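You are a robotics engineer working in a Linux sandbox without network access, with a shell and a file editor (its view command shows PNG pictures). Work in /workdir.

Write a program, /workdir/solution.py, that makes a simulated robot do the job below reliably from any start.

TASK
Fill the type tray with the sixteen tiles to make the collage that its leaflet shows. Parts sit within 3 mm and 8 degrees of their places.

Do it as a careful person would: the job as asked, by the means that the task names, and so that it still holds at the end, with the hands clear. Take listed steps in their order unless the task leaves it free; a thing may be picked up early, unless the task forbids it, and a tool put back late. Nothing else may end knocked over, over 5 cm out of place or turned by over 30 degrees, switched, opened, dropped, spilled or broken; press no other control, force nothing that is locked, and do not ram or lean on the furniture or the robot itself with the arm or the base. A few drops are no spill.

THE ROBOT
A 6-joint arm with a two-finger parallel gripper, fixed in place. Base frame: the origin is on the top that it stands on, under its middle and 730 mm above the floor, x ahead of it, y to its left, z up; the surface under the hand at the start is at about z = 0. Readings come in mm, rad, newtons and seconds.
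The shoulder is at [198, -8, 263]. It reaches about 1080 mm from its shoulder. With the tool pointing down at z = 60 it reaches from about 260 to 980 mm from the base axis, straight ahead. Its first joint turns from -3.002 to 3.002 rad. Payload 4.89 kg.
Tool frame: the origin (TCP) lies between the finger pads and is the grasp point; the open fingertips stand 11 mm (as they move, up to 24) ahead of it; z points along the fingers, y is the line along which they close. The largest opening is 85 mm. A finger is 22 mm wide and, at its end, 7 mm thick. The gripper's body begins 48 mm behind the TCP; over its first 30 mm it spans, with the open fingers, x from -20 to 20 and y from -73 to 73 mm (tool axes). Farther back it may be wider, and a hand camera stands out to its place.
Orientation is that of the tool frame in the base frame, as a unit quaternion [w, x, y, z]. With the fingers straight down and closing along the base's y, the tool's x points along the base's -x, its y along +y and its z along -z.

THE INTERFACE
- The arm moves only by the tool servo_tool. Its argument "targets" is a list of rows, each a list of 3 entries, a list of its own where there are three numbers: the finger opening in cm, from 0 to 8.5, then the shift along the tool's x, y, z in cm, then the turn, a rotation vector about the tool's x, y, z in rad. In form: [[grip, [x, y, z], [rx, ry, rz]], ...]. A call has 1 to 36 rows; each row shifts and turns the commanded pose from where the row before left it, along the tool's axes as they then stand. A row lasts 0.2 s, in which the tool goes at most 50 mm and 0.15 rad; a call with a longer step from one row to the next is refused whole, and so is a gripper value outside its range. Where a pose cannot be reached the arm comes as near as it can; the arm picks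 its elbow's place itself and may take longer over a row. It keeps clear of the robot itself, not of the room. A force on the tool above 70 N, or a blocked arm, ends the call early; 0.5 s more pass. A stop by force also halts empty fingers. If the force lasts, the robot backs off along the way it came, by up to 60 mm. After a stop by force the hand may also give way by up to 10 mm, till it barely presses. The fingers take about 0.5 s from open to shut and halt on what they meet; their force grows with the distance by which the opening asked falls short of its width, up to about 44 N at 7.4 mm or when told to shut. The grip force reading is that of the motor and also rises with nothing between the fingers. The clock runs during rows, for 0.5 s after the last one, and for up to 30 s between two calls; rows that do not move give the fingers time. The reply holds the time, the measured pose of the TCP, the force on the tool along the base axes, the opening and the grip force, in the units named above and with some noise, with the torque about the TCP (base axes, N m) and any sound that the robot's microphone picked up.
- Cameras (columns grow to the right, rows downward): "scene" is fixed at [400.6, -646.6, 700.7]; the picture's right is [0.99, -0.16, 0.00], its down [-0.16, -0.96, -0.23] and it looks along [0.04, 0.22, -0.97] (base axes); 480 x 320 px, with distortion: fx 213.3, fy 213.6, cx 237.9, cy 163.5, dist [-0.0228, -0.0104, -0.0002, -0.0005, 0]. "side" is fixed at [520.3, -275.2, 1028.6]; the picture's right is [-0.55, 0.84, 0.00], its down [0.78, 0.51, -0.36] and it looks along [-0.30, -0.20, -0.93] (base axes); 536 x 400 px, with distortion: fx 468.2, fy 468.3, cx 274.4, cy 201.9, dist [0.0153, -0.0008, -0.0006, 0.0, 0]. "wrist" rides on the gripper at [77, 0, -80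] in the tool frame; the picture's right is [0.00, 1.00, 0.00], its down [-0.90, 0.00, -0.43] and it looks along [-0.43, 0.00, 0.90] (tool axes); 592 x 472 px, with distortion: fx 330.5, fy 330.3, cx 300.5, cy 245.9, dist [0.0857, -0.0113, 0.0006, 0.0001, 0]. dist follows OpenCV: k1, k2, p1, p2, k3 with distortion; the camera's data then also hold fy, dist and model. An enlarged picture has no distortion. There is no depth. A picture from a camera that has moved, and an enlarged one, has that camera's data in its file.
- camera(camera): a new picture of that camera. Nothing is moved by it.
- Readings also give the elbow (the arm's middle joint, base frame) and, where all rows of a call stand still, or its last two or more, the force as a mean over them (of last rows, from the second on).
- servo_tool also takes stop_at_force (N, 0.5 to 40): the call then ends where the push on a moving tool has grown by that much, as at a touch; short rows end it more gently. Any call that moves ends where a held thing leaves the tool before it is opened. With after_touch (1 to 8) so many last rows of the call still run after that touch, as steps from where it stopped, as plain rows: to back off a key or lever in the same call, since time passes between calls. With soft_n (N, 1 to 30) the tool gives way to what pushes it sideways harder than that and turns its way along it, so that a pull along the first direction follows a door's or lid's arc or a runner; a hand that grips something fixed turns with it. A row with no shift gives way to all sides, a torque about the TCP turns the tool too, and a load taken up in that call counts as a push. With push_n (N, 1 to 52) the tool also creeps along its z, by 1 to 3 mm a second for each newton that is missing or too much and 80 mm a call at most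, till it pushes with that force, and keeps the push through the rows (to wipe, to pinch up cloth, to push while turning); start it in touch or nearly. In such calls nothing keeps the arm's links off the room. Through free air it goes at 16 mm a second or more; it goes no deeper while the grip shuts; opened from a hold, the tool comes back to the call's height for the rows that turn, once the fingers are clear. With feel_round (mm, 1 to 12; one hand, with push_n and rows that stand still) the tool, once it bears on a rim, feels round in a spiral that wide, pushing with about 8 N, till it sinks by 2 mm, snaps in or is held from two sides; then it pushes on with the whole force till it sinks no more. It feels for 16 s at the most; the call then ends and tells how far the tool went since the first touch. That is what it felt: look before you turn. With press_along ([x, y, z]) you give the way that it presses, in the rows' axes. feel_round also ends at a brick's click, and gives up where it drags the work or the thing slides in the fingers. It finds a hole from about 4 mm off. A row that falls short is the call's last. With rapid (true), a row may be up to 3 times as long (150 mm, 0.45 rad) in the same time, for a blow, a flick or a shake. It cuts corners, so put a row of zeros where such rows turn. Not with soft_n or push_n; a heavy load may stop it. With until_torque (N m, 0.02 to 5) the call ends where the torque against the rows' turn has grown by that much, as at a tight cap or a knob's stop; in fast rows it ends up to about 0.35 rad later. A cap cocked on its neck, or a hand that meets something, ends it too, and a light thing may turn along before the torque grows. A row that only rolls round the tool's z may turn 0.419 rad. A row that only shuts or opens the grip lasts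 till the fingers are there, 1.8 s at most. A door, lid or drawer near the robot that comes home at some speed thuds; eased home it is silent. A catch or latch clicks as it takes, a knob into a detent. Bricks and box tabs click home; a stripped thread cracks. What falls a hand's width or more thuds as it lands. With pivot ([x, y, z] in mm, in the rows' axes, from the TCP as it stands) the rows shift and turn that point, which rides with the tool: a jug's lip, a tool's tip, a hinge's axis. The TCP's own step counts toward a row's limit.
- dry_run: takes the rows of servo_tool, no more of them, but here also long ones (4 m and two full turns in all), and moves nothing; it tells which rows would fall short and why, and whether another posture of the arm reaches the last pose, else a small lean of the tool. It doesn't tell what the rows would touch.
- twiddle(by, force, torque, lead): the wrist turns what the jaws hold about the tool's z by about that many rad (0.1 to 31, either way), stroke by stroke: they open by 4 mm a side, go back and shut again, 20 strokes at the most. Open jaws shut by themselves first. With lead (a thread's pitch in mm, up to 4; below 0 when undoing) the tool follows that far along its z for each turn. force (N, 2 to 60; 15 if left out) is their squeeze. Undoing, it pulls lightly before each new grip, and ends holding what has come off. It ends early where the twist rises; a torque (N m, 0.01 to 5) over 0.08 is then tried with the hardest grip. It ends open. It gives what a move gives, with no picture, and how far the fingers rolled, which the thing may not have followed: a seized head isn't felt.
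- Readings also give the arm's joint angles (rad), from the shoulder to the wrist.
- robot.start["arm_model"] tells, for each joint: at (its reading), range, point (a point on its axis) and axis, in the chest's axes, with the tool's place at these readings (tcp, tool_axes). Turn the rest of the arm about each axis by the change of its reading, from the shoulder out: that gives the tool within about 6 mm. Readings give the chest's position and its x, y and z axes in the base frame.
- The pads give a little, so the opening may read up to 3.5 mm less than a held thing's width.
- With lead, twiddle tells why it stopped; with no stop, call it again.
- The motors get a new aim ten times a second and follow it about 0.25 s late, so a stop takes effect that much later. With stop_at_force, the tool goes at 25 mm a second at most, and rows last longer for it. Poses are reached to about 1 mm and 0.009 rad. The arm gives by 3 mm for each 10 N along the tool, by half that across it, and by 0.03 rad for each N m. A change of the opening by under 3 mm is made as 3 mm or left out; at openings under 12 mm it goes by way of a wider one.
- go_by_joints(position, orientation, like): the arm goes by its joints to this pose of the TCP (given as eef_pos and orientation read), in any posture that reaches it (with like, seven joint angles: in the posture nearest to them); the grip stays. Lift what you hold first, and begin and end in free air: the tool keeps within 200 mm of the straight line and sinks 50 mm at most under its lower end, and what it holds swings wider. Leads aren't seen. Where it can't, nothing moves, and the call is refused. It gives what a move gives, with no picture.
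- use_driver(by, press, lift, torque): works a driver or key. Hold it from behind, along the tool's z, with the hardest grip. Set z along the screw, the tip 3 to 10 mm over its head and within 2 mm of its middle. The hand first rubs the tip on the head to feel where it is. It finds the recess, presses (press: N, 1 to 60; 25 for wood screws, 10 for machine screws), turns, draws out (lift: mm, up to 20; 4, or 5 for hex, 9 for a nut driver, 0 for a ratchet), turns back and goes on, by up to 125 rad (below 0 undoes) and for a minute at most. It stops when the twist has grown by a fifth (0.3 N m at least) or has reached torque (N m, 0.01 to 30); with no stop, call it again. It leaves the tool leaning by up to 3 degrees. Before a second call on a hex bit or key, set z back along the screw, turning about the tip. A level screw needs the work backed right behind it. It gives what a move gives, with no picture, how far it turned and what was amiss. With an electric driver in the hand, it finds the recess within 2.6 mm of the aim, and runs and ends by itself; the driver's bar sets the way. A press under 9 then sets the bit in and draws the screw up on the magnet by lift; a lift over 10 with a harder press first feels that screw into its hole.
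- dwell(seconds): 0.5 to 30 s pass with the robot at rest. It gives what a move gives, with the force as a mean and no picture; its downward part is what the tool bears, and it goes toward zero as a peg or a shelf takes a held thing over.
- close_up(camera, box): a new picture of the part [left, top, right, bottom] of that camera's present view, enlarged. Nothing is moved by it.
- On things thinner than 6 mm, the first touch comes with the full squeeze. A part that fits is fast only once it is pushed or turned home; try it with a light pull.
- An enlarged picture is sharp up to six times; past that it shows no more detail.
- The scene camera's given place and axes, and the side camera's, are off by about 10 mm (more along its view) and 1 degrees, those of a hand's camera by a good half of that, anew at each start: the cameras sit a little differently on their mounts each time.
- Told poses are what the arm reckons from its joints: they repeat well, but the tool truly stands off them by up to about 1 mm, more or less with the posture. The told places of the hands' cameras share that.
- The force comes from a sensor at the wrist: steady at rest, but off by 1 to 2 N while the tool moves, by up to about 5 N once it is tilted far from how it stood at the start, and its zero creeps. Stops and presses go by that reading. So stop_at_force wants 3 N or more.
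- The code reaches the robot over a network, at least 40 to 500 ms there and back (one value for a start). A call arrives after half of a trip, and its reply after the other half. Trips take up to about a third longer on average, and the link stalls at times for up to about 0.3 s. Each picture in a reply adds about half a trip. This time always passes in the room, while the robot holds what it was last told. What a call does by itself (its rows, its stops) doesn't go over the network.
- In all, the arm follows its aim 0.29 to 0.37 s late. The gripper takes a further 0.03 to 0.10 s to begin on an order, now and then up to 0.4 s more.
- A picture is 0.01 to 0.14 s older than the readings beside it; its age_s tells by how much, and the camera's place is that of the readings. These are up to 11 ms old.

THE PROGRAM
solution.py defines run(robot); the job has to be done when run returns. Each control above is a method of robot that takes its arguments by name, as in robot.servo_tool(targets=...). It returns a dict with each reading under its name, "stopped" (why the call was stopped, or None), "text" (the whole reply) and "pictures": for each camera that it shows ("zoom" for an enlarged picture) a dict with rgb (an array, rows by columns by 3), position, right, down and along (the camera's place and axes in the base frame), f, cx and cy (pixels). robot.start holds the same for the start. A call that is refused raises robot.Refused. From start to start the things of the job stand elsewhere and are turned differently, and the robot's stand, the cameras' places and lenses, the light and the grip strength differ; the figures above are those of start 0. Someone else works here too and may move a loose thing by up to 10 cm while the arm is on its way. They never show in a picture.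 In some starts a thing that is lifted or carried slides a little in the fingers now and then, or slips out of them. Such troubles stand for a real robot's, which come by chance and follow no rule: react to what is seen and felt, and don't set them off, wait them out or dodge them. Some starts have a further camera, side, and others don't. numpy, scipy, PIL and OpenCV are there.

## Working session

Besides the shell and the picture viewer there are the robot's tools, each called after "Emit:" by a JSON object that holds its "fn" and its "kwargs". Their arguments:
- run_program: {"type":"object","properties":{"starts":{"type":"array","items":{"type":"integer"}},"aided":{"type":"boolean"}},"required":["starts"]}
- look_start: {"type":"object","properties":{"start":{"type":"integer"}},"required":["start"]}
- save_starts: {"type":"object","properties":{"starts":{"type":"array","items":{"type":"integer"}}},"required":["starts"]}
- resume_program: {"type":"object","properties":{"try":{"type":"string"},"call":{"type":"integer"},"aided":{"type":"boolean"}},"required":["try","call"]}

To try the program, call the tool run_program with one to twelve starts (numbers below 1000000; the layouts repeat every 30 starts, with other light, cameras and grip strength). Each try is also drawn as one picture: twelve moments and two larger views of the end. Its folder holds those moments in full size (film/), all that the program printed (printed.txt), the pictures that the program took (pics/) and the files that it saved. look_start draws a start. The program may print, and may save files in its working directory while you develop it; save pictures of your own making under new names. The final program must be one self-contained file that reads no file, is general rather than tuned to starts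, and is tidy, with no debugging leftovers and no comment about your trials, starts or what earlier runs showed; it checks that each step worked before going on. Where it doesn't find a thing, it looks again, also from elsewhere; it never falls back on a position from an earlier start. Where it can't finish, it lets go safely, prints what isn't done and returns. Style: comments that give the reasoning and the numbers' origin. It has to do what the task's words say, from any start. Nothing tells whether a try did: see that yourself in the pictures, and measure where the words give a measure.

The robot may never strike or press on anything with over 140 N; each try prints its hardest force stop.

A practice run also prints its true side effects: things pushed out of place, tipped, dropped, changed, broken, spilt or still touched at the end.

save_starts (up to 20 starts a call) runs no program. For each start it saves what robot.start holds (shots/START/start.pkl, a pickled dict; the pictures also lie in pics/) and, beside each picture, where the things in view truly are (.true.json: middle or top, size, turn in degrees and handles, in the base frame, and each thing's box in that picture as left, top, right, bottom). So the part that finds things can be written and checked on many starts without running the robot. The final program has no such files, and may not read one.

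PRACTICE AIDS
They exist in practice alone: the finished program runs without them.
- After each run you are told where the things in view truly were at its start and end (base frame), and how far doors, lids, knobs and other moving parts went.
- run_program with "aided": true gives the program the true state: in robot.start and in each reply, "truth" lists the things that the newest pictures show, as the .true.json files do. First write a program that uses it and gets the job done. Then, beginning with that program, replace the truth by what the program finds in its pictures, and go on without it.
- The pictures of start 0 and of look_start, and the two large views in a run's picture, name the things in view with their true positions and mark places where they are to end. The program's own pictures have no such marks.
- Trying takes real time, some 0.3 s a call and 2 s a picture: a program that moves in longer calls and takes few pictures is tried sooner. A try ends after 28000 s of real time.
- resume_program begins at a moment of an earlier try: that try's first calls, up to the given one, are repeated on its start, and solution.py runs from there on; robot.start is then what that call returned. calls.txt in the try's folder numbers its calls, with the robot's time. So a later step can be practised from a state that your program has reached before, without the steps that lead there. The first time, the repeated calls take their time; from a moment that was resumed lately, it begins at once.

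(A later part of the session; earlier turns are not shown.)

```bash
cd /workdir && cat src/20_vision.py
```

```text
# ---------------------------------------------------------------------- pictures


def log_colour(rgb):
    logs = np.log(rgb.astype(np.float32) + 4)
    red, green, blue = logs[..., 0], logs[..., 1], logs[..., 2]
    return np.stack([red - green, blue - green, (red + green + blue) / 3], -1)


def sample(image, pixels):
    """An image's values at these pixels (an array of rows of pairs); 0 outside it."""
    pixels = np.clip(pixels, -99, 9999).astype(np.float32)
    return cv2.remap(image, pixels[..., 0], pixels[..., 1], cv2.INTER_LINEAR)


def paint(image, pixels, value):
    """Fill the convex hull of these pixels, which are kept to a sixteenth."""
    corners = np.round(np.clip(pixels, -4000, 4000) * 16).astype(np.int32)
    cv2.fillConvexPoly(image, cv2.convexHull(corners), value, shift=4)


class View:
    """A picture together with its camera's pose and lens."""

    def __init__(self, picture, pose=None, white=None):
        self.rgb = picture["rgb"]
        self.shape = self.rgb.shape[:2]
        axes = np.array([picture["right"], picture["down"], picture["along"]]).T
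        self.pose = pose_of(picture["position"], axes) if pose is None else pose
        self.focus = np.array([picture["f"], picture.get("fy", picture["f"])])
        self.centre = np.array([picture["cx"], picture["cy"]]) - 0.5  # told from the pixels' edge
        self.lens = np.array(picture.get("dist", np.zeros(5)), float)
        self.white = white
        self.open = np.ones(self.shape, np.uint8)  # where nothing known is in the way
        # The square root evens out the grain between dark and bright things.
        self.tones = cv2.GaussianBlur(np.sqrt(self.rgb.astype(np.float32) + 8), (0, 0), 0.7)
        self.colours = log_colour(cv2.resize(cv2.blur(self.rgb, (2, 2), anchor=(0, 0)), None,
                                             fx=0.5, fy=0.5, interpolation=cv2.INTER_NEAREST))
        self.known = {}

    @property
    def eye(self):
        return self.pose[:3, 3]

    def project(self, points):
        """The pixels of points in the base frame; far outside if they are not ahead."""
        local = (points - self.eye) @ self.pose[:3, :3]
        depth = np.maximum(local[..., 2], 1)
        x, y = np.clip(local[..., 0] / depth, -2, 2), np.clip(local[..., 1] / depth, -2, 2)
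        k1, k2, p1, p2, _ = self.lens
        r2 = np.minimum(x * x + y * y, 2.5)
        radial = 1 + r2 * (k1 + r2 * k2)
        bent = np.stack([x * radial + 2 * p1 * x * y + p2 * (r2 + 2 * x * x),
                         y * radial + 2 * p2 * x * y + p1 * (r2 + 2 * y * y)], -1)
        return bent * self.focus + self.centre

    def on_level(self, pixel, height):
        """The point at this height that a pixel of an enlarged picture shows."""
        ray = self.pose[:3, :3] @ np.append((pixel - self.centre) / self.focus, 1)
        return self.eye + ray * (height - self.eye[2]) / ray[2]

    def scale(self, point):
        """Pixels to the millimetre at a point."""
        return self.focus[0] / max((point - self.eye) @ self.pose[:3, 2], 1)

    def sees(self, points):
        return sample(self.open, self.project(points)[None])[0] > 0

    def cover(self, points, margin=0.0):
        """Mark a convex thing as being in the way, with a margin round it."""
        mask = np.zeros(self.shape, np.uint8)
        paint(mask, self.project(points), 1)
        size = 2 * int(margin * self.scale(points.mean(axis=0))) + 1
        self.open[cv2.dilate(mask, np.ones((size, size), np.uint8)) > 0] = 0

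    def middle_scale(self):
        """Pixels to the millimetre on the board, in the middle of the picture."""
        return self.scale(self.on_level(np.array(self.shape[::-1]) / 2, BOARD_TOP))

    def evened(self):
        """The colours less the board's, with the pools of light and the arm's shadow taken out.
        The light is told by the background's brightness within 45 mm, which no tile fills."""
        seen = self.colours - self.white.astype(np.float32)
        shrink = 2 / (9 * self.middle_scale())
        coarse = cv2.resize(seen, None, fx=shrink, fy=shrink, interpolation=cv2.INTER_AREA)
        grounds = np.array([COLOURS[name] for name in BACKGROUND])
        ground = norm(coarse[:, :, None, :2] - grounds[:, :2], axis=-1).argmin(axis=-1)
        light = percentile_filter(coarse[..., 2] - grounds[ground, 2], 60, size=11)
        seen[..., 2] -= cv2.resize(light, seen.shape[1::-1])
        return seen

    def likeness(self, colour):
        """How well each pixel matches a colour, from 0 to 1, at half the resolution.

        Shade changes the brightness a lot and the hue hardly; sheen brightens a colour
        and pales it. Dark pixels are noisier; black and steel mirror what is beside them.
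        """
        if colour not in self.known:
            hue, level = np.array(COLOURS[colour][:2], np.float32), COLOURS[colour][2]
            seen = self.evened
            strength, bright = float(norm(hue)), seen[..., 2] - level
            palest = {"ivory": 0.0, "cream": np.clip(1.1 - 2 * bright, 0.3, 0.8)}.get(
                colour, 0.45 if strength > 0.25 else 0.8)
            share = np.clip(seen[..., :2] @ hue / (strength ** 2 + 1e-6), palest, 1.2)
            spread = 0.02 + 0.08 * strength + 1.0 * np.exp(-self.colours[..., 2])
            spread += 0.04 * (colour == "black") * (bright < -0.2) + 0.08 * (colour == "steel")
            off = ((seen[..., :2] - share[..., None] * hue) ** 2).sum(-1) / spread ** 2
            off += (np.maximum(bright - 0.35, 0) / 0.16) ** 2 * (colour in ("black", "tray"))
            shade = {"board": 0.35, "black": 9}.get(colour, 0.7)
            off += (np.minimum(bright + shade, 0) / 0.22) ** 2
            self.known[colour] = np.exp(-off / 2).astype(np.float16)
        return self.known[colour].astype(np.float32)

    def evidence(self, colour):
        """1 where only this colour matches, 0 where the background does too, else -1."""
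        rivals = np.max([self.likeness(c) for c in BACKGROUND if c != colour], axis=0)
        votes = self.likeness(colour) * (2 - rivals) - 1
        return votes * self.open[::2, ::2][:votes.shape[0], :votes.shape[1]]

    def votes(self, colour, pixels):
        return sample(self.evidence(colour), (pixels - 0.5) / 2)

    def not_green(self, points):
        """-1 where the view shows the green table at these points, else 1; 0 if unseen.
        A camera's colour cast trades red against blue and leaves this measure alone."""
        pixels = self.project(points)
        green = -sample(self.colours, (pixels - 0.5) / 2)[..., :2].mean(axis=-1)
        return np.clip((0.075 - green) / 0.04, -1, 1) * sample(self.open, pixels)


# ------------------------------------------------------- fitting shapes to pictures


class Edges:
    """Points on a thing's edges, in its own frame.

    Each has the edge's direction, a direction that points out of the thing, the
    colour just inside (None along a crease) and a weight.
    """

    def __init__(self):
        self.rows = []

    def add_line(self, start, end, outward, colour, weight=1.0, spacing=2.0, margin=0.0):
        length = norm(end - start)
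        along = (end - start) / (length + 1e-9)
        count = max(1, round((length - 2 * margin) / spacing))
        for k in range(count):
            point = start + along * (margin + (length - 2 * margin) * (k + 0.5) / count)
            self.rows.append((point, along, outward, colour, weight * min(1, length / spacing)))

    def add_rectangle(self, centre, width, depth, colour, outward=1, weight=1.0):
        for out, along, reach, length in ((X, Y, width, depth), (-X, Y, width, depth),
                                          (Y, X, depth, width), (-Y, X, depth, width)):
            middle = centre + out * reach / 2
            self.add_line(middle - along * length / 2, middle + along * length / 2,
                          out * outward, colour, weight, spacing=4, margin=2)

    def keep(self, test):
        """Keep the points for which test(points, outward directions) holds."""
        if self.rows:
            points, _, outward, _, _ = self.arrays()
            self.rows = list(itertools.compress(self.rows, test(points, outward)))
        return self

    def arrays(self):
        return [np.array(column) for column in zip(*self.rows)]


def find_edges(view, pose, edges, reach, by_colour):
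    """Seek each edge point within `reach` across its edge, in one picture.

    by_colour finds where the inner colour ends, which is sure but rough; else the
    steepest change is taken, to a fraction of a pixel. Returns the points, the normals
    of the planes through the eye and the edges found, the weights, and which were found.
    """
    points, along, outward, colours, weights = edges.arrays()
    points, along, outward = apply(pose, points), along @ pose[:3, :3].T, outward @ pose[:3, :3].T
    across = unit(np.cross(along, points - view.eye))
    across *= np.sign((across * outward).sum(1, keepdims=True) + 1e-9)
    pixel = 1 / view.scale(points.mean(axis=0))
    reach = max(reach, 2 * pixel)
    step = max(pixel / 2, reach / 14)
    offsets = np.arange(-int(reach / step) - 3, int(reach / step) + 4) * step
    lines = points[:, None] + across[:, None] * offsets[:, None]
    pixels = view.project(lines)
    seen = (sample(view.open, pixels[:, [0, len(offsets) // 2, -1]]) > 0).all(axis=1)
    if by_colour:
        strength = np.zeros(pixels.shape[:2], np.float32)
        for colour in set(colours) - {None}:
            votes = view.votes(colour, pixels[colours == colour])
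            votes -= votes.mean(axis=1, keepdims=True)
            strength[colours == colour] = (votes.cumsum(axis=1) - votes / 2) / len(offsets)
        strength, least = strength[:, 1:-1], 0.06
    else:
        side = (view.project(points + along * max(pixel * 1.5, 0.3)) - view.project(points))[:, None]
        tones = sum(sample(view.tones, pixels + side * k) for k in (-1, -0.5, 0, 0.5, 1)) / 5
        strength, least = norm(tones[:, 2:] - tones[:, :-2], axis=2), 0.12
    offsets = offsets[1:-1]
    best = (strength * np.exp(-0.5 * (offsets / reach) ** 2))[:, 1:-1].argmax(axis=1) + 1
    before, peak, after = (strength[np.arange(len(best)), best + k] for k in (-1, 0, 1))
    found = seen & (peak > least) & (peak >= before) & (peak >= after)
    offset = offsets[best] + step * np.clip(
        (before - after) / (2 * (before - 2 * peak + after) - 1e-9), -1, 1)
    normals = unit(np.cross(along, points + across * offset[:, None] - view.eye))
    return points, normals, weights * seen, found


def align(view, pose, outline, stages, stiffness=None):
    """Move a pose until the thing's edges lie on those in the picture.

    outline(view, pose) gives the Edges; stages lists (reach, by_colour); stiffness
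    ties the six degrees of freedom, along the thing's axes, to the first pose.
    Returns the pose and the share of the visible edges that were found in place.
    """
    first, support = pose, 0.0
    stiffness = np.array([0.01] * 3 + [3] * 3 if stiffness is None else stiffness, float)
    for reach, by_colour in stages:
        edges = outline(view, pose)
        if len(edges.rows) < 12:
            return pose, 0.0
        points, normals, weights, found = find_edges(view, pose, edges, reach, by_colour)
        own = apply(inv(pose), points)
        pixel = 1 / view.scale(points.mean(axis=0))
        for tolerance in np.maximum(reach * np.array([0.6, 0.4, 0.25, 0.15]), 0.6 * pixel):
            misses = ((apply(pose, own) - view.eye) * normals).sum(axis=1)
            local = normals @ pose[:3, :3]
            slopes = np.hstack([local, np.cross(own, local)])
            trust = weights * found / (1 + (misses / tolerance) ** 2) ** 2
            drift = np.append((inv(first) @ pose)[:3, 3], turn_vector(inv(first) @ pose))
            pose = pose @ nudge(-np.linalg.solve(
                slopes.T * trust @ slopes + np.diag(stiffness),
                slopes.T @ (trust * misses) + stiffness * drift))
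        misses = ((apply(pose, own) - view.eye) * normals).sum(axis=1)
        in_place = found & (np.abs(misses) < max(0.35, 0.8 * pixel))
        support = (weights * in_place).sum() / max(weights.sum(), 15)
    return pose, support


# ------------------------------------------------------------------ seeing a tile


ORN_W, CREASE_W = 0.3, 0.2


def back_to_front(tile, eye):
    """The tile's parts in painting order for an eye given in the tile's frame. They
    are stacked along z, or lie side by side at one height."""
    middles = [(points.min(axis=0) + points.max(axis=0)) / 2 for points, _ in tile.parts]
    return sorted(range(len(middles)), reverse=True,
                  key=lambda k: (round(abs(middles[k][2] - eye[2])), norm(middles[k] - eye)))


def draw_tile(tile, view, pose, zoom, border=4):
    """A small picture of the tile, `zoom` times the view's scale, that holds each
    part's number (-1 off the tile); and the view's pixel at its top left corner."""
    pixels = view.project(apply(pose, tile.points))
    corner = pixels.min(axis=0) - border / zoom
    width, height = ((pixels.max(axis=0) - corner) * zoom + border + 1).astype(int)
    labels = np.full((height, width), -1, np.int16)
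    parts = np.split((pixels - corner) * zoom, np.cumsum([len(p) for p, _ in tile.parts]))
    for k in back_to_front(tile, apply(inv(pose), view.eye)):
        paint(labels, parts[k], k)
    return labels, corner


def tile_edges(tile, view, pose):
    """The outlines of a tile's parts and the creases of its base that the view sees."""
    eye = apply(inv(pose), view.eye)
    zoom = 4 / view.scale(tile.centre(pose))
    labels, corner = draw_tile(tile, view, pose, zoom)
    order = back_to_front(tile, eye)
    rank = np.append(np.argsort(order), -1)
    names = np.array([colour for _, colour in tile.parts] + [""])

    def label_at(points):
        spots = np.round((view.project(apply(pose, points)) - corner) * zoom).astype(int)
        return labels[tuple(np.clip(spots[:, ::-1], 0, np.array(labels.shape) - 1).T)]

    found = Edges()
    for k, (points, colour) in enumerate(tile.parts):
        edges = Edges()
        if k == 0:
            add_base_edges(edges, tile, eye)
        else:
            hull = cv2.convexHull(view.project(apply(pose, points)).astype(np.float32),
                                  returnPoints=False)[:, 0]
            for a, b in zip(points[hull], points[np.roll(hull, -1)]):
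                out = unit(np.cross(b - a, eye - a))
                out *= np.sign(out @ (a - points.mean(axis=0)))
                rounding = out * 0.45 * (abs(out[2]) > 0.4)  # at the ornaments' tops and feet
                edges.add_line(a - rounding, b - rounding, out, colour, ORN_W)

        def visible(spots, outward):
            beyond = label_at(spots + outward * 0.8)
            return (label_at(spots - outward * 0.6) == k) & (
                (beyond == k) | (rank[beyond] < rank[k]) & (names[beyond] != colour))

        found.rows += edges.keep(visible).rows
    return found


def add_base_edges(edges, tile, eye):
    """The twelve edges of the base are rounded: an outline lies where the line of
    sight touches the rounding, a crease half way round it."""
    corners, colour = tile.parts[0]
    middle, half = corners.mean(axis=0), np.ptp(corners, axis=0) / 2 - EDGE_RADIUS
    for axis, sign_a, sign_b in itertools.product(range(3), (-1, 1), (-1, 1)):
        along, a, b = np.roll(np.eye(3), -axis, axis=0) * [[1], [sign_a], [sign_b]]
        spot = middle + (a + b) * half
        sight = unit(eye - spot)
        facing = sorted([sight @ a, sight @ b])
        if facing[1] < 0 or 0 < facing[0] < 0.12:  # hidden, or too near an outline to tell
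            continue
        out = unit(a + b) if facing[0] > 0 else unit(np.cross(along, sight))
        out = out * np.sign(out @ (a + b))
        spot = spot + out * EDGE_RADIUS
        kind = (None, CREASE_W) if facing[0] > 0 else (colour, 1.0)
        edges.add_line(spot - along * half, spot + along * half, out, *kind, margin=0.7)


def colour_match(tile, view, pose):
    """How well the colours agree, from 0 to 1, on the base and on the ornament; and how
    much of the base's colour goes on 1.5 to 4 mm past the outline, as on a larger thing."""
    zoom = 2 / view.scale(tile.centre(pose))
    labels, corner = draw_tile(tile, view, pose, zoom, border=9)
    rows, columns = np.indices(labels.shape)
    pixels = np.dstack([columns, rows]) / zoom + corner
    seen = sample(view.open, pixels) > 0
    match = np.zeros(labels.shape)
    for k, (_, colour) in enumerate(tile.parts):
        match += (labels == k) * sample(view.likeness(colour), (pixels - 0.5) / 2)
    # A part that is hardly seen counts as half a match.
    base, top = ((match[part & seen].sum() + 20) / ((part & seen).sum() + 40)
                 for part in (labels == 0, labels > 0))
    away = cv2.distanceTransform((labels < 0).astype(np.uint8), cv2.DIST_L2, 3)
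    ring = seen & (away > 3) & (away < 8)
    return base, top, (view.votes(tile.colour, pixels)[ring] > 0.3).sum() / (ring.sum() + 40)


class Sighting:
    """A tile's pose as fitted to a picture, and how much it can be believed."""

    def __init__(self, tile, view, pose, stages, stiffness=None):
        self.pose, self.support = align(view, pose, lambda *at: tile_edges(tile, *at),
                                        stages, stiffness)
        self.shown = view.sees(apply(self.pose, tile.points)).mean()
        self.base, self.top, self.spill = colour_match(tile, view, self.pose)
        self.agreement = self.support + self.base + self.top
        self.quality = (self.support * np.sqrt(self.base) * min(1.0, self.top + 0.35)
                        * max(0.0, 1 - 1.5 * self.spill))


ROUGH = ((6, True), (4, True), (2.5, True), (1.5, False), (1, False))
FINE = ((1.5, False), (0.8, False), (0.5, False))


def attitudes(tile):
    """The ways a tile can lie, 15 degrees apart: upright, aslant on an edge or
    another thing, on a side or tipped onto its ornament, and upside down."""
    spins = [turn(Z * a * DEG) for a in range(0, 360 // tile.fits, 15)]
    leans = [turn(np.append(polar(24 * DEG, a * DEG), 0)) for a in range(0, 360, 60)]
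    upright = [lean @ spin for lean in [np.eye(3), *leans] for spin in spins]
    fallen = [turn(Z * heading * DEG) @ turn(X * angle * DEG) @ turn(Z * side * DEG)
              for heading in range(0, 360, 15) for angle in (65, 95, 118)
              for side in range(0, 360 // tile.fits, 90)]
    return upright + fallen + [spin @ turn(X * np.pi) for spin in spins]


def match_tile(tile, view, centre, spread, options):
    """Slide the tile's picture, in each of these attitudes, over the view's colour
    evidence within `spread` of a centre. Returns the poses found, best first."""
    zoom = 0.7 / view.scale(centre)  # 0.7 pixels to the mm resolve the narrowest rims
    half = int((1.25 * tile.radius + spread) * 0.7) + 6
    origin = view.project(centre) - half / zoom
    rows, columns = np.indices((2 * half, 2 * half))
    pixels = np.dstack([columns, rows]) / zoom + origin
    names = np.array([colour for _, colour in tile.parts] + [""])
    blur = max(0.3, 0.2 / zoom)
    votes = {colour: sample(cv2.GaussianBlur(view.evidence(colour), (0, 0), blur), (pixels - 0.5) / 2)
             for colour in names[:-1]}
    found = []
    for axes in options:
        pose = pose_of(centre - axes @ tile.middle, axes)
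        labels, corner = draw_tile(tile, view, pose, zoom)
        if max(labels.shape) >= 2 * half:
            continue
        scores = sum(cv2.matchTemplate(image, (names[labels] == colour).astype(np.float32),
                                       cv2.TM_CCORR) for colour, image in votes.items())
        _, score, _, spot = cv2.minMaxLoc(scores)
        pixel = view.project(centre) + origin + np.array(spot) / zoom - corner
        found.append((score, shifted(pose, view.on_level(pixel, centre[2]) - centre)))
    return [pose for _, pose in sorted(found, key=lambda pair: -pair[0])]


def turned_ways(tile, view, pose, stiffness=None):
    """A Sighting for each turn of a tile that leaves its base alike but not its ornament."""
    return [Sighting(tile, view, pose @ spun(Z * 2 * np.pi * k / tile.fits), FINE, stiffness)
            for k in range(tile.fits // tile.symmetry)]


def seek_tile(tile, view, centre, spread, options, worth=lambda sighting: sighting.quality):
    """The Sighting of a tile near a centre that is worth most, in any of these attitudes."""
    unlike = []
    for pose in match_tile(tile, view, centre, spread, options):
        if len(unlike) < 5 and all(gap(tile.nearest(pose, other), other)[1] > 28 * DEG
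                                   for other in unlike):
            unlike.append(pose)
    best = max((Sighting(tile, view, pose, ROUGH) for pose in unlike), key=worth)
    return max(turned_ways(tile, view, best.pose), key=lambda way: way.agreement)


def likely_spots(tile, view, count=2):
    """Where a view shows the most of a tile's base colour next to its ornament's."""
    size = view.middle_scale() / 2

    def amount(colours, window):
        votes = np.max([view.evidence(colour) for colour in colours], axis=0)
        votes = cv2.erode(np.clip(votes + 0.3, 0, 1) * (votes != 0), np.ones((2, 2), np.uint8))
        return cv2.GaussianBlur(votes, (0, 0), window * size)

    base = amount([tile.colour], 12)
    score = np.minimum(base, 0.3) * (amount({c for _, c in tile.parts[1:]}, 9) + 0.08) + base * 0.01
    spots = []
    for _ in range(count):
        _, _, _, spot = cv2.minMaxLoc(score)
        if base[spot[::-1]] > 0.05:
            spots.append((score[spot[::-1]], view.on_level(np.array(spot) * 2.0, 26)))
        cv2.circle(score, spot, int(32 * size), 0, -1)
    return spots
```

```bash
cd /workdir && cat src/25_room.py
```

```text
# -------------------------------------------------- seeing the board, leaflet and tray


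def inside(x, y, width, depth):
    """How far points lie inside a centred rectangle; below 0 outside it."""
    return np.minimum(width / 2 - np.abs(x), depth / 2 - np.abs(y))


def locate(evidence, shape, radius, around, reach, cell, angles):
    """Slide and turn a flat shape over the plane of the pose `around`.

    evidence(points) and shape(x, y) are positive on the thing and negative beside it.
    Returns the pose where they agree best, and their agreement, which is 1 at most.
    """
    def plane(half):
        ticks = np.arange(-half, half + 1.0) * cell
        return np.meshgrid(ticks, ticks)

    half, slack = int(radius / cell), int(reach / cell)
    x, y = plane(half + slack)
    image = evidence(apply(around, np.dstack([x, y, 0 * x]))).astype(np.float32)
    x, y = plane(half)
    found = []
    for angle in np.asarray(angles) * DEG:
        cos, sin = polar(1, angle)
        weights = shape(cos * x + sin * y, cos * y - sin * x).astype(np.float32)
        _, score, _, spot = cv2.minMaxLoc(cv2.matchTemplate(image, weights, cv2.TM_CCORR))
        found.append((score / np.abs(weights).sum(), angle, spot))
    score, angle, spot = max(found)
    return around @ pose_of(np.append((np.array(spot) - slack) * cell, 0), turn(Z * angle)), score


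def find_board(views, around=None):
    """The board is the large rectangle with green all round it. Its frame has x along
    it and y away from the robot. Without `around` it is sought all round the robot."""
    band = 50 if around is None else 20

    def shape(x, y):
        depth = inside(x, y, *BOARD_SIZE)
        return np.clip(depth / 4, -1, 1) * (np.abs(depth) < band)

    def evidence(points):
        return np.clip(sum(view.not_green(points) for view in views), -1, 1)

    search = ((pose_of(Z * BOARD_TOP), 900, 10, np.arange(0, 180, 2)) if around is None else
              (around, 60, 2.5, np.arange(-4, 4.1, 0.33)))
    board, score = locate(evidence, shape, norm(BOARD_SIZE) / 2 + band, *search)
    return (board if board[:3, 1] @ board[:3, 3] > 0 else board @ spun(Z * np.pi)), score


def find_leaflet(view, board):
    """The leaflet's foot is a white strip on the green behind the board. Its frame lies
    in the middle of that foot, with y away from the board."""
    def shape(x, y):
        depth = np.minimum(LEAFLET_SIZE[0] / 2 - np.abs(x), y)
        return np.clip(depth / 3, -1, 1) * (np.abs(depth) < 15) * (y < 35)

    def evidence(points):
        return view.not_green(points) * (apply(inv(board), points)[..., 1] > BOARD_SIZE[1] / 2 + 4)

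    behind = board @ pose_of((0, BOARD_SIZE[1] / 2, -BOARD_TOP))
    return locate(evidence, shape, 235, behind, 150, 2.5, np.arange(-15, 15.1, 0.5))


def white_of(view, board):
    """The colour of the board, which covers more of its outline than all that is on it."""
    spots = apply(board, grid(range(-340, 341, 10), range(-140, 141, 10), (0,)))
    colours = sample(view.colours, (view.project(spots[view.sees(spots)])[None] - 0.5) / 2)[0]
    return np.median(colours[colours[:, 2] > np.percentile(colours[:, 2], 35)], axis=0)


def tray_edges(tiles, view, pose):
    """The tray's outline against the board, and the rims of its empty pockets."""
    eye = apply(inv(pose), view.eye)
    top, foot, rims = Edges(), Edges(), Edges()
    top.add_rectangle((0, 0, 0), *TRAY_SIZE, "tray")
    top.keep(lambda points, outward: ((points - eye) * outward).sum(axis=1) > 0)
    foot.add_rectangle(-Z * TRAY_HEIGHT, *TRAY_SIZE, "tray", weight=0.1)  # blurred by its shadow
    foot.keep(lambda points, outward: ((points - eye) * outward).sum(axis=1) < 0)
    for tile in tiles:
        if not tile.seated:
            rims.add_rectangle((*tile.pocket[:2], 0), *tile.pocket[2:], None, outward=-1)
    top.rows += foot.rows + rims.rows
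    return top


def fit_tray(view, tiles, pose, stages, stiffness):
    """Fit the tray near a pose, leaving out what the tiles in it hide there."""
    clear = view.open.copy()
    for tile in tiles:
        if tile.seated:
            for points, _ in tile.parts:
                view.cover(apply(pose @ tile.seat, points), 1.0)
    fitted = align(view, pose, lambda *at: tray_edges(tiles, *at), stages, stiffness)
    view.open = clear
    return fitted


# Stiffnesses for align: a thing that may be anywhere, and one that lies level.
FREE = (0.01, 0.01, 0.01, 3, 3, 3)
LEVEL = (0.01, 0.01, 0.3, 3e4, 3e4, 3)
TRAY_ROUGH = ((9, True), (5, True), (3, True), (2, False), (1.5, False), (1, False))
TRAY_FINE = ((1.8, False), (1.2, False), (0.8, False))


def find_tray(view, tiles, around, reach, angles):
    """Seek the tray by its brown within `reach` of a pose, at these angles to it. Only
    the pockets tell its two ways round apart, so both are fitted if both are asked for."""
    def shape(x, y):
        depth = inside(x, y, *TRAY_SIZE)
        weights = np.clip(depth / 3, -1, 1) * (np.abs(depth) < 20)
        for tile in tiles:
            px, py, width, length = tile.pocket
            weights *= ~(tile.seated & (inside(x - px, y - py, width, length) > 0))
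        return weights

    rough, _ = locate(lambda points: view.votes("tray", view.project(points)), shape,
                      norm(TRAY_SIZE) / 2 + 20, around, reach, 3, angles)
    ways = [rough, rough @ spun(Z * np.pi)] if np.ptp(angles) > 170 else [rough]
    return max((fit_tray(view, tiles, way, TRAY_ROUGH, LEVEL) for way in ways), key=lambda f: f[1])


def calibrate(sights, tray):
    """The hand camera's mount and the tray's pose that agree best with pairs of a
    tool pose and the tray's pose as the camera saw it from there."""
    corners = box(*TRAY_SIZE, 0, 0)[::2] * 0.6

    def misses(x):
        mount, pose = TOLD_MOUNT @ nudge(x[:6]), tray @ nudge(x[6:])
        # A fit is good to 0.3 mm across the line of sight and to 0.6 mm along it.
        seen = [(apply(inv(tool @ mount) @ pose, corners) - apply(sight, corners)) / (0.3, 0.3, 0.6)
                for tool, sight in sights]
        return np.concatenate([np.ravel(seen), x[:6] / (8, 8, 8, 0.01, 0.01, 0.01),
                               [(pose[2, 3] - RIM) / 0.4], pose[2, :2] / 0.002])

    fit = least_squares(misses, np.zeros(12), loss="soft_l1", x_scale=[1, 1, 1, .01, .01, .01] * 2)
    return TOLD_MOUNT @ nudge(fit.x[:6]), tray @ nudge(fit.x[6:])


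# ------------------------------------------------------------- what is in the way


class Solid:
    """A convex thing in the base frame."""

    def __init__(self, points):
        self.points = points
        self.low, self.high = points.min(axis=0), points.max(axis=0)
        self.planes = np.unique(ConvexHull(points).equations.round(3), axis=0)

    def distance(self, points):
        """The distance of points from the farthest face; below 0 inside."""
        return (points @ self.planes[:, :3].T + self.planes[:, 3]).max(axis=1)


def clearance(balls, solids, enough=20.0):
    """The least room, up to `enough`, between balls (x, y, z, radius) and solids."""
    centres, reach = balls[:, :3], balls[:, 3:] + enough
    low, high = centres - reach, centres + reach
    lowest, highest = low.min(axis=0), high.max(axis=0)
    for solid in solids:
        if (lowest < solid.high).all() and (highest > solid.low).all():
            close = ((low < solid.high) & (high > solid.low)).all(axis=1)
            if close.any():
                enough = min(enough, (solid.distance(centres[close]) - balls[close, 3]).min())
    return enough


def slab(height):
    """All that lies below a height."""
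    return Solid(box(4000, 4000, -500, height))


class Room:
    """Where the board, the leaflet, the tray and the tiles are thought to be."""

    def __init__(self):
        self.board = self.leaflet = self.tray = None
        self.tiles = make_tiles()

    def move_tray(self, pose):
        self.tray = pose
        for tile in self.tiles:
            if tile.seated:
                tile.pose = pose @ tile.seat

    def others(self, tile):
        """The tiles, but for one, whose places are known."""
        return [other for other in self.tiles if other is not tile and other.pose is not None]

    def tall_things(self):
        """The robot's foot plate and the leaflet on its stand: they also hide things."""
        things = [skin(*FOOT_PLATE, 60)]
        if self.leaflet is not None:
            width, length = LEAFLET_SIZE
            top = polar(length, np.pi / 2 - LEAFLET_LEAN)
            side = [share * np.array(top) for share in np.linspace(0, 1, 6)] + [(LEAFLET_STAND, 0)]
            things.append(apply(self.leaflet, np.array(
                [(x, y, z) for x in np.linspace(-width / 2, width / 2, 8) for y, z in side])))
        return things

    def solids(self, without=None):
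        """Everything that the hand must keep off, but for one tile."""
        shapes = self.tall_things() + [apply(self.board, box(*BOARD_SIZE, -BOARD_TOP, 0))]
        # The table ends at walls, behind the board and past its far end.
        length, depth = np.array(BOARD_SIZE) / 2 + WALL_GAP
        far = np.sign(self.board[:3, 0] @ self.board[:3, 3])
        for offset in (Y * (depth + 1000), X * far * (length + 1000)):
            shapes.append(apply(self.board, box(2000, 2000, 0, 2000) + offset))
        if self.tray is not None:
            shapes.append(apply(self.tray, box(*TRAY_SIZE, -TRAY_HEIGHT, 0)))
            handle = box(*HANDLE_SIZE, -TRAY_HEIGHT, -6) - Y * (TRAY_SIZE[1] + HANDLE_SIZE[1]) / 2
            shapes.append(apply(self.tray, handle))
        for tile in self.others(without):
            shapes += [apply(tile.pose, points) for points, _ in tile.parts]
        return [slab(0)] + [Solid(points) for points in shapes]

    def levels(self, point):
        """The heights at which a tile can rest there; near the board's edge, both."""
        if inside(*apply(inv(self.tray), point)[:2], *TRAY_SIZE) > 0:
            return BOARD_TOP, RIM - POCKET_DEPTH, RIM
        depth = inside(*apply(inv(self.board), point)[:2], *BOARD_SIZE)
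        return (BOARD_TOP,) if depth > 4 else (0,) if depth < -4 else (0, BOARD_TOP)

    def settle(self, tile, pose, eye):
        """A seen pose, set on what it rests on, and the odds that a tile lies like that.

        One picture tells a tile's distance only to 4 per cent, so it may slide that far along
        the line of sight. Lying on an edge tilts a tile by 11 degrees or more.
        """
        centre, odds = tile.centre(pose), 1.0 if tilt(pose) < 40 * DEG else 0.85
        if tilt(pose) < 7 * DEG:
            axes = turn(np.cross(pose[:3, 2], Z)) @ pose[:3, :3]
            pose = pose_of(centre - axes @ tile.middle, axes)
            foot = pose[:3, 3]
        else:
            foot = min(apply(pose, tile.points), key=lambda point: point[2])
        sight = centre - eye
        share = min(((level - foot[2]) / sight[2] for level in self.levels(foot)), key=abs)
        if abs(share) < 0.045:
            return shifted(pose, sight * share), odds
        # Only another tile can hold it up there, and nothing lets it sink any lower.
        perched = share > 0 and any(norm(other.centre() - centre) < other.radius + tile.radius
                                    for other in self.others(tile))
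        return pose, 0.75 if perched else 0.4

    def free_spots(self, tile):
        """A few places on the board where a tile would have the most room, in easy reach."""
        others = [Solid(apply(other.pose, other.points)) for other in self.others(tile)]
        others.append(Solid(apply(self.tray, box(*TRAY_SIZE, -TRAY_HEIGHT, 0))))
        spots = apply(self.board, grid(range(-320, 321, 16), range(-116, 101, 12), (0,)))
        room = np.min([solid.distance(spots + Z * 6) for solid in others], axis=0)
        score = np.minimum(room, 100) - 0.2 * np.maximum(np.abs(norm(spots, axis=1) - 580) - 130, 0)
        chosen = []
        for k in np.argsort(-score):
            if room[k] > tile.radius + 8 and all(norm(spots[k] - spot) > 90 for spot in chosen):
                chosen.append(spots[k])
        return chosen[:4]
```

```bash
cd /workdir && cat src/30_arm.py
```

```text
# ----------------------------------------------------------------------- the arm

DOWN = np.diag([-1.0, 1.0, -1.0])  # the tool pointing down
JOINTS = [0, 1, 3, 4, 5, 6]  # of the seven that are told, the third never turns
ROW_SHIFT, ROW_TURN, ROWS = 36, 0.125, 36  # a row may go 50 mm and 0.15 rad; 36 to a call


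def between(start, end, step):
    """Poses from one pose to another on a straight line, `step` apart at most."""
    distance, angle = gap(start, end)
    count = int(max(distance / step, angle / ROW_TURN)) + 1
    vector = turn_vector(inv(start) @ end)
    return [pose_of(start[:3, 3] + share * (end - start)[:3, 3], start[:3, :3] @ turn(share * vector))
            for share in np.arange(1, count + 1) / count]


class Arm:
    """The robot's readings, its kinematics and its moves."""

    def __init__(self, robot):
        self.robot = robot
        model, chest = robot.start["arm_model"], np.array(robot.start["chest position"])
        self.rest, self.limits = np.array(model["at"])[JOINTS], np.array(model["range"])[JOINTS]
        self.limits[0, 0] = -2.0  # where dry_run has the elbow meet the mast on the foot plate
        self.points = np.array(model["point"])[JOINTS] + chest
        self.axes = unit(np.array(model["axis"])[JOINTS])
        self.tool = pose_of(model["tcp"] + chest,
                            Rotation.from_matrix(np.transpose(model["tool_axes"])).as_matrix())
        self.asked = WIDE_OPEN
        self.read(robot.start)
        self.aim = self.pose  # the pose that the motors were last told

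    def read(self, reply):
        """Take the readings of a reply; tell whether the call ran to its end."""
        w, x, y, z = reply["orientation"]
        self.pose = pose_of(reply["eef_pos"], Rotation.from_quat([x, y, z, w]).as_matrix())
        self.joints = np.array(reply["joint angles"])[JOINTS]
        self.opening = reply["opening"]
        return not reply["stopped"]

    def forward(self, joints):
        """The tool's pose, and each joint's point and axis."""
        chain, points, axes = np.eye(4), [], []
        for point, axis, angle in zip(self.points, self.axes, joints - self.rest):
            points.append(apply(chain, point))
            axes.append(chain[:3, :3] @ axis)
            spin = turn(axis * angle)
            chain = chain @ pose_of(point - spin @ point, spin)
        return chain @ self.tool, np.array(points), np.array(axes)

    def solve(self, pose, before=None):
        """The joint angles for a pose, elbow up, or None.

        They keep off their limits, as the model is rough, and off a stretched elbow or wrist,
        where small moves take large turns. On the way, from `before`, half the margins will do.
        """
        if before is None:
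            x, y = (pose[:3, 3] - 242 * pose[:3, 2] - self.points[0])[:2]  # the wrist
            joints = np.array([np.arctan2(y, x) - 0.3, 0.5, 1.7, 2.2, 1.57, 0])
            reached, _, axes = self.forward(joints)
            joints[5] = turn_vector(pose @ inv(reached)) @ axes[5]
        else:
            joints = before.copy()
        for _ in range(25):
            reached, points, axes = self.forward(joints)
            miss = np.append((pose - reached)[:3, 3] / 300, turn_vector(pose @ inv(reached)))
            if np.abs(miss).max() < 3e-4:
                if before is None:
                    joints[5] = (joints[5] + np.pi) % (2 * np.pi) - np.pi
                spare = np.minimum(joints - self.limits[:, 0], self.limits[:, 1] - joints)
                margin = min(spare.min() / 0.08, spare[2] / 0.3, np.sin(joints[4]) / 0.25)
                return joints if margin > (1 if before is None else 0.5) else None
            slopes = np.vstack([np.cross(axes, reached[:3, 3] - points).T / 300, axes.T])
            step = np.linalg.solve(slopes.T @ slopes + 1e-4 * np.eye(6), slopes.T @ miss)
            joints += step / max(1, np.abs(step).max() / 0.5)
        return None

    def wrist_balls(self, joints):
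        """Balls round the forearm's end and the three wrist joints."""
        tool, points, _ = self.forward(joints)
        return balls([(points[2] + 2 * points[3]) / 3, points[3], points[4], apply(tool, -242 * Z)], 66)

    def sweep(self, start, end):
        """Poses between two (pose, joints) pairs: the TCP goes straight, and the tool turns
        as the joints would turn it, which is never through the end of the wrist's roll."""
        (a, from_joints), (b, to_joints) = start, end

        def at(share):
            axes = self.forward(from_joints + share * (to_joints - from_joints))[0][:3, :3]
            return pose_of(a[:3, 3] + share * (b - a)[:3, 3], axes)

        probes = [at(share) for share in np.linspace(0, 1, 7)]
        angle = 6 * max(gap(*pair)[1] for pair in zip(probes, probes[1:]))
        count = int(max(gap(a, b)[0] / ROW_SHIFT, angle / ROW_TURN)) + 1
        return [at(k / count) for k in range(1, count)] + [b]

    def rows(self, poses):
        steps = [inv(a) @ b for a, b in zip([self.aim, *poses], poses)]
        return [[self.asked / 10, (step[:3, 3] / 10).tolist(), turn_vector(step).tolist()]
                for step in steps]

    def reaches(self, poses):
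        """Ask the robot, which knows its own body, whether it can go through these poses."""
        picks = np.unique(np.linspace(0, len(poses) - 1, ROWS).round().astype(int))
        try:
            reply = self.robot.dry_run(targets=self.rows([poses[k] for k in picks]))
        except self.robot.Refused:
            return False
        return "would fall short" not in reply["text"]

    def follow(self, poses, **options):
        """Go through these poses and let the arm settle; tell whether nothing stopped it."""
        rows = self.rows([*poses, poses[-1]])
        done = all(self.read(self.robot.servo_tool(targets=rows[k:k + ROWS], **options))
                   for k in range(0, len(rows), ROWS))
        aim = poses[-1] if done else min(
            [self.aim, *poses], key=lambda pose: np.dot(gap(pose, self.pose), (1, 200)))
        # Rows add up, so the aim is reckoned along. The joints stick, which scatters the
        # tool about its aim by half a millimetre; chasing that would only widen the scatter.
        error = np.append((inv(aim) @ self.pose)[:3, 3], turn_vector(inv(aim) @ self.pose))
        scatter = np.repeat((0.6, 0.007), 3)
        self.aim = aim @ nudge(error - 0.8 * np.clip(error, -scatter, scatter))
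        return done

    def lines(self, *legs, **options):
        """Go straight to one pose after another; each leg is a pose and the mm of a row."""
        poses = [self.aim]
        for goal, step in legs:
            poses += between(poses[-1], goal, step)
        return self.follow(poses[1:], **options)

    def grip(self, opening):
        self.asked = opening
        self.follow([self.aim] * 2)


# ------------------------------------------------------------------------ grasps

PAD_DEPTH = 8  # the pads' middle lies this far behind the fingertips
STAND_OFF = 55  # from this far back the camera sees a whole tile past the fingers


class Grasp:
    """A way to hold a tile: the tool's pose in the tile's frame.

    The jaws close along `angle` from the tile's x, on its ornament or on its base, and
    `pitch` leans the tool about that line; above 0 it raises the camera. On the base
    they take the middle or, `shallow`, the end that is towards the hand.
    """

    def __init__(self, tile, angle, pitch, on_base=False, shallow=False):
        self.angle, self.pitch, self.on_base, self.shallow = angle, pitch, on_base, shallow
        lowest = 2 if on_base else tile.tip_height
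        axes = turn(Z * (angle - 90) * DEG) @ DOWN
        spans = np.vstack([points for points, _ in tile.parts if points[:, 2].max() > lowest + 1]) @ axes
        low, high = spans.min(axis=0), spans.max(axis=0)
        self.width = high[1] - low[1]
        # A leaning finger's lower corner, 11 mm from its middle, is kept at that height.
        cos, sin = polar(1, pitch * DEG)
        height = lowest + 11 * abs(sin) + PAD_DEPTH * max(cos, 0)
        spot = axes @ (shallow * np.sign(sin) * (low[0] + 2), (low[1] + high[1]) / 2, -height)
        self.pose = (pose_of(spot, axes @ turn(Y * pitch * DEG))
                     @ pose_of(Z * (PAD_DEPTH - tip_reach(self.width))))


def grasps(tile, pitches, on_base=False, shallow=False):
    angles = (0, 90) if on_base else tile.jaw_angles
    return [Grasp(tile, angle + flip, pitch, on_base, shallow)
            for angle in angles for flip in (0, 180) for pitch in pitches]


def backed(tool, by):
    """A tool pose drawn back along the fingers."""
    return tool @ pose_of(-Z * by)


def lean(tool):
    """How far the tool is from pointing down."""
    return np.pi - tilt(tool)


def cheapest_first(options, extra_cost):
    """Yield options in the order of their whole cost. Each comes with a first cost;
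    extra_cost(option) is slow, so it is only asked when needed. It may be infinite."""
    queue = [(cost, k, False, option) for k, (cost, option) in enumerate(options)]
    heapq.heapify(queue)
    while queue:
        cost, k, whole, option = heapq.heappop(queue)
        if whole:
            yield option
        elif (extra := extra_cost(option)) < np.inf:
            heapq.heappush(queue, (cost + extra, k, True, option))
```

```bash
cd /workdir && cat src/40_job.py
```

```text
# ------------------------------------------------------------- moving and looking

CARRY = RIM + 40  # the lowest height to travel at: ornaments stand up to 29 mm over the rim
TRIES = 30  # so many poses, best first, are put to the robot before it is given up
SURE, LIKELY = 0.55, 0.3  # Sighting qualities; a wrong tile or pose mostly stays under 0.25


class Upset(Exception):
    """Something isn't as it was thought to be; it takes a new look before going on."""


class Stuck(Exception):
    """The job can't go on."""


class Robot:
    """The arm and its camera in the room: going places safely, and looking."""

    def __init__(self, robot):
        self.robot, self.arm, self.room = robot, Arm(robot), Room()
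        self.mount, self.white = TOLD_MOUNT, None
        self.lens = View(robot.start["pictures"]["wrist"])
        # The tile in the hand, its pose in the tool's frame, and its width between the pads.
        self.load = self.held = self.width = None

    def holding(self):
        """Whether the opening is that of the grasp; the pads give by up to 3.5 mm."""
        return -6 < self.arm.opening - self.width < 4

    def check_load(self):
        if self.load is not None and not self.holding():
            raise Upset("the tile has slipped out")

    def body(self):
        """Balls on the hand and on what it holds, in the tool's frame."""
        if self.load is None:
            return hand_balls(self.arm.asked)
        return np.vstack([hand_balls(self.arm.opening), balls(apply(self.held, self.load.points), 0)])

    def raised(self, tool, body, height):
        return shifted(tool, Z * max(0, height - apply(tool, body[:, :3])[:, 2].min()))

    def route(self, goal, detour):
        """Poses that lead to a goal: straight up, across and straight down, or None.

        Nothing here overhangs, so the upright legs are as free as their lower ends. The way
        across is as low as it can be; a detour leads it by the board's front half.
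        """
        arm, body = self.arm, self.body()
        solids = self.room.solids(without=self.load)
        hub = apply(self.room.board, -60 * Y)

        def inward(tool):
            way = (hub - tool[:3, 3]) * (1, 1, 0)
            return shifted(tool, unit(way) * min(norm(way), 150))

        def across(corners):
            stations = [(corners[0], arm.solve(corners[0], arm.joints))]
            stations += [(corner, arm.solve(corner)) for corner in corners[1:]]
            if any(joints is None for _, joints in stations):
                return None
            poses, joints = [], stations[0][1]
            needed = min(12, *(clearance(moved(corners[k], body), solids) - 1 for k in (0, -1)))
            for start, end in zip(stations, stations[1:]):
                for pose in arm.sweep(start, end):
                    joints = arm.solve(pose, joints)
                    if joints is None or clearance(np.vstack([moved(pose, body), arm.wrist_balls(joints)]),
                                                   solids + [slab(CARRY - 18)]) < needed:
                        return None
                    poses.append(pose)
                poses.append(end[0])  # a row of rest keeps the arm from cutting the corner
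            return poses

        for height in (CARRY, CARRY + 70, 330):
            a, b = self.raised(arm.aim, body, height), self.raised(goal, body, height)
            poses = across([a, inward(a), inward(b), b] if detour else [a, b])
            if poses:
                return between(arm.aim, a, 25) + [a] + poses + between(b, goal, 20)
        return None

    def go(self, goal, then=()):
        """Go to a pose from which the poses `then` are in reach too. False if there is no way."""
        self.check_load()
        for detour in (False, True):
            poses = self.route(goal, detour)
            if poses and self.arm.reaches(poses + list(then)):
                if not self.arm.follow(poses):
                    raise Upset("the arm was stopped on its way")
                self.check_load()
                return True
        return False

    def free(self, tool, solids, body, margin):
        """Whether the arm reaches a pose, and keeps a margin there."""
        if clearance(moved(tool, body), solids) < margin:
            return False
        joints = self.arm.solve(tool)
        return joints is not None and clearance(self.arm.wrist_balls(joints), solids) > 5

    def view(self, point=None, radius=None):
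        """A picture from the hand: all of it, or enlarged to a radius about a point."""
        camera = self.lens.pose = self.arm.pose @ self.mount
        if point is None:
            picture = self.robot.camera(camera="wrist")["pictures"]["wrist"]
        else:
            size = np.array(self.lens.shape[::-1])
            half = size / 2 * np.clip(2 * radius * self.lens.scale(point) / size[1], 1 / 6, 0.98)
            middle = np.clip(self.lens.project(point), half, size - half)
            corners = np.concatenate([middle - half, middle + half]).round().astype(int)
            picture = self.robot.close_up(camera="wrist", box=corners.tolist())["pictures"]["zoom"]
        view = View(picture, camera, self.white)
        for low, high in finger_boxes(self.arm.opening):  # they look 2 mm shorter than they feel
            view.cover(apply(backed(self.arm.pose, 2), skin(low, high, 15)), 1.0)
        return view

    def look_from(self, point, distance, slant=(0, 0), roll=None, off_axis=12):
        """Bring the camera to a distance from a point, which it then sees `off_axis` degrees
        above the picture's middle. It stands as nearly as it can at this slant (degrees
        along the base's x and y) with its picture's right at this roll, or as it is now."""
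        if roll is None:
            roll = np.arctan2(*self.arm.pose[1::-1, 1])
        solids, body = self.room.solids(without=self.load), self.body()
        slants = [slant, (0, 0)] + [polar(s, a * DEG) for s in (15, 30, 42) for a in range(0, 360, 45)]
        options = []
        for (x, y), change in itertools.product(slants, range(-150, 181, 30)):
            tip = turn(np.array([-y, x, 0]) * DEG)
            axes = tip @ turn(Z * (roll + change * DEG)) @ turn(X * (180 - off_axis) * DEG)
            options.append((norm(np.subtract((x, y), slant)) + abs(change) / 6,
                            pose_of(point + tip[:, 2] * distance, axes) @ inv(self.mount)))
        screens = [Solid(points) for points in self.room.tall_things()]

        def blocked(tool):
            sight = balls(np.linspace(point, apply(tool, self.mount[:3, 3]), 12)[1:], 0)
            fine = clearance(sight, screens) > 5 and self.free(tool, solids + [slab(CARRY - 18)], body, 15)
            return 0 if fine else np.inf

        return any(self.go(tool) for tool in itertools.islice(cheapest_first(options, blocked), TRIES))


class Scout(Robot):
    """Finding the board, the leaflet, the tray and the tiles."""

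    def overview(self, attempt):
        """A picture of the whole board, with the leaflet at the top, clear of the fingers.
        At 500 mm it spans 900 mm. Further attempts look from other sides."""
        board = self.room.board
        slant = polar(12 * (attempt > 0), attempt * 2.1)
        if not self.look_from(board[:3, 3], 500, slant, np.arctan2(*board[1::-1, 0]), off_axis=4):
            raise Stuck("there is no way to look over the board")
        return self.view()

    def find_room(self):
        room, pictures = self.room, self.robot.start["pictures"]
        room.board, score = find_board([View(picture) for picture in pictures.values()])
        for attempt in range(4):
            # A board in plain view scores 0.5 to 0.8, the table's edge alone about 0.35.
            if score < 0.42:
                fresh = [self.robot.camera(camera=name)["pictures"][name] for name in pictures]
                room.board, score = find_board([View(picture) for picture in fresh])
            # Until the leaflet is seen, all that lies behind the board is taken for it.
            room.leaflet = room.board @ pose_of((0, BOARD_SIZE[1] / 2 + 10, -BOARD_TOP))
            view, tool = self.overview(attempt), self.arm.pose
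            room.board, score = find_board([view], room.board)
            if score < 0.42:
                continue
            view.white = self.white = white_of(view, room.board)
            tray, support = find_tray(view, room.tiles, shifted(room.board, Z * TRAY_HEIGHT),
                                      330, np.arange(0, 180, 3))
            room.leaflet, leaflet_score = find_leaflet(view, room.board)
            if support > 0.35 and leaflet_score > 0.4:
                room.move_tray(tray)
                if self.calibrate_camera():
                    view.pose = tool @ self.mount
                    room.board, _ = find_board([view], room.board)
                    room.leaflet, _ = find_leaflet(view, room.board)
                    return
        raise Stuck("the board, the leaflet and the tray were not all found")

    def calibrate_camera(self):
        """Find where the hand camera truly sits: it is told only to 6 mm. Rolling the hand
        over the tray shows its place sideways, and slanting it, along its view."""
        room, sights = self.room, []
        along = np.arctan2(*room.board[1::-1, 0])
        for slant, heading, roll in ((0, 0, 0), (35, 180, 60), (35, 270, 90), (0, 0, 180), (35, 0, 180),
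                                     (35, 270, 180), (35, 180, 180), (20, 0, 270)):
            if not self.look_from(room.tray[:3, 3], 240, polar(slant, along + heading * DEG),
                                  along + roll * DEG, off_axis=8):
                continue
            view = self.view()
            tray, support = find_tray(view, room.tiles, room.tray, 120, np.arange(-30, 31, 2))
            tray, support = fit_tray(view, room.tiles, tray, TRAY_FINE, FREE)
            if support < 0.5:
                continue
            if gap(tray, room.tray)[0] > (30 if len(sights) < 3 else 12):
                sights = []  # the tray was moved
            sights.append((self.arm.pose, inv(view.pose) @ tray))
            self.mount, tray = calibrate(sights, tray)
            room.move_tray(tray)
        return len(sights) >= 5

    def track_tray(self, view):
        """Fit the tray to a view, where it was or up to 150 mm off; tell whether it is seen."""
        room = self.room
        if self.load is not None:
            view.cover(apply(self.arm.pose @ self.held, self.load.points), 3)
        tray, support = fit_tray(view, room.tiles, room.tray, TRAY_FINE, LEVEL)
        if support < 0.65:
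            found = find_tray(view, room.tiles, room.tray, 150, np.arange(-60, 61, 2))
            tray, support = max((tray, support), found, key=lambda fit: fit[1])
        if support > 0.5:
            room.move_tray(tray)
        return support > 0.5

    def find_tray_again(self):
        for attempt in range(4):
            slant = polar(15 * (attempt > 0), attempt * 2.1)
            if self.look_from(self.room.tray[:3, 3], 330, slant) and self.track_tray(self.view()):
                return
        raise Stuck("the tray is not to be found")

    def sight(self, tile, view, centre, spread):
        """Seek a tile in a view; return the quality and the pose, set on what is under it."""
        def worth(sighting):
            odds = self.room.settle(tile, sighting.pose, view.eye)[1]
            return sighting.quality * sighting.shown ** 2 * odds

        options = attitudes(tile)
        found = [seek_tile(tile, view, centre, spread, options, worth)]
        if RIM in self.room.levels(centre):
            upright = [axes for axes in options if axes[2, 2] == 1]
            found.append(seek_tile(tile.sunk(), view, centre, spread, upright, worth))
        best = max(found, key=worth)
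        return worth(best), self.room.settle(tile, best.pose, view.eye)[0]

    def survey_views(self, points, attempt):
        """Enlarged views of these points, 300 mm across. Each attempt has another slant."""
        views = []
        for point in points:
            if self.look_from(point, 340, polar(20 * (attempt > 0), attempt * 2.1)):
                views.append(self.view(point, 150))
                for points in self.room.tall_things():
                    views[-1].cover(points[points[:, 2] > 40])  # a tile at their foot stays in view
        return views

    def survey_points(self, wide):
        """Points whose views cover the board and 130 mm round it or, wide, 280 mm."""
        xs, ys = (((-460, -230, 0, 230, 460), (-290, -50, 170)) if wide else
                  ((-345, -115, 115, 345), (-125, 110)))
        points = apply(self.room.board, np.array(
            [(x, y, 0) for k, y in enumerate(ys) for x in xs[::(-1) ** k]]))
        # Those on the foot plate move out beside it, ahead or to the side, whichever is nearer.
        for point in points:
            depths = np.add(FOOT_PLATE[1][:2], 80) - (point[0], abs(point[1]))
            if depths.min() > 0:
                point += depths.min() * (X if depths[0] < depths[1] else Y * np.sign(point[1]))
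        return points

    def claims(self, tile, views):
        """The poses that a tile may have in these views, each with its quality, best first."""
        spots = [(score, view, spot) for view in views for score, spot in likely_spots(tile, view)]
        found = []
        for _, view, spot in sorted(spots, key=lambda entry: -entry[0])[:5]:
            found.append(self.sight(tile, view, spot, 22))
            if found[-1][0] > SURE + 0.05:
                break
        return sorted((claim for claim in found if claim[0] > LIKELY), key=lambda claim: -claim[0])

    def survey(self, attempt=0):
        """Look over the board for all loose tiles. A part of a large tile can pass for a small
        one, so the large ones come first, and each is blanked out once it is found."""
        views = self.survey_views(self.survey_points(wide=False), attempt)
        for tile in sorted(self.room.tiles, key=lambda tile: (not tile.seated, -tile.size.prod())):
            claims = [(1, tile.pose)] if tile.seated else self.claims(tile, views)
            for quality, pose in claims[:1]:
                tile.pose = pose
                for view in views if quality > (SURE + LIKELY) / 2 else ():
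                    view.cover(apply(pose, tile.points))

    def verify(self, tile, pose, attempt):
        """Look from close by whether a tile is near a pose, and take down how it lies.
        That takes a sure fit, or two from different sides that agree."""
        for look in range(attempt, attempt + 3):
            centre = tile.centre(pose)
            if self.look_from(centre, 200, polar(26 if look else 12, 3 + look * 2.1), off_axis=18):
                quality, seen = self.sight(tile, self.view(centre, tile.radius + 35), centre, 35)
                if quality < LIKELY:
                    break
                if quality > SURE or near(tile.nearest(seen, pose), pose, 5, 12):
                    tile.pose = seen
                    return True
                pose = seen
        return False

    def find_tile(self, tile, last=None):
        """Seek a tile round where it was last, then all over the table, from several sides."""
        tile.pose = None
        rounds = [[last]] * 2 * (last is not None)
        rounds += [self.survey_points(wide) for wide in (False, True, False, True)]
        for attempt, points in enumerate(rounds):
            views = self.survey_views(points, attempt)
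            twins = [other for other in self.room.others(tile) if other.colour == tile.colour]
            for view, twin in itertools.product(views, twins):
                if twin.seated or Sighting(twin, view, twin.pose, ROUGH[1:]).quality > LIKELY:
                    view.cover(apply(twin.pose, twin.points))
            if any(self.verify(tile, pose, attempt) for _, pose in self.claims(tile, views)[:3]):
                return
            if len(points) > 1:
                self.find_tray_again()  # it may have been moved, with tiles that now mislead
        raise Stuck(f"the {tile.name} tile is not to be found")

    def inspect(self, tile, attempt=0):
        """Look at a tile from close by, and seek it further off if it isn't there."""
        if tile.pose is None:
            self.find_tile(tile)
        elif not self.verify(tile, tile.pose, attempt):
            self.find_tile(tile, tile.centre())
```

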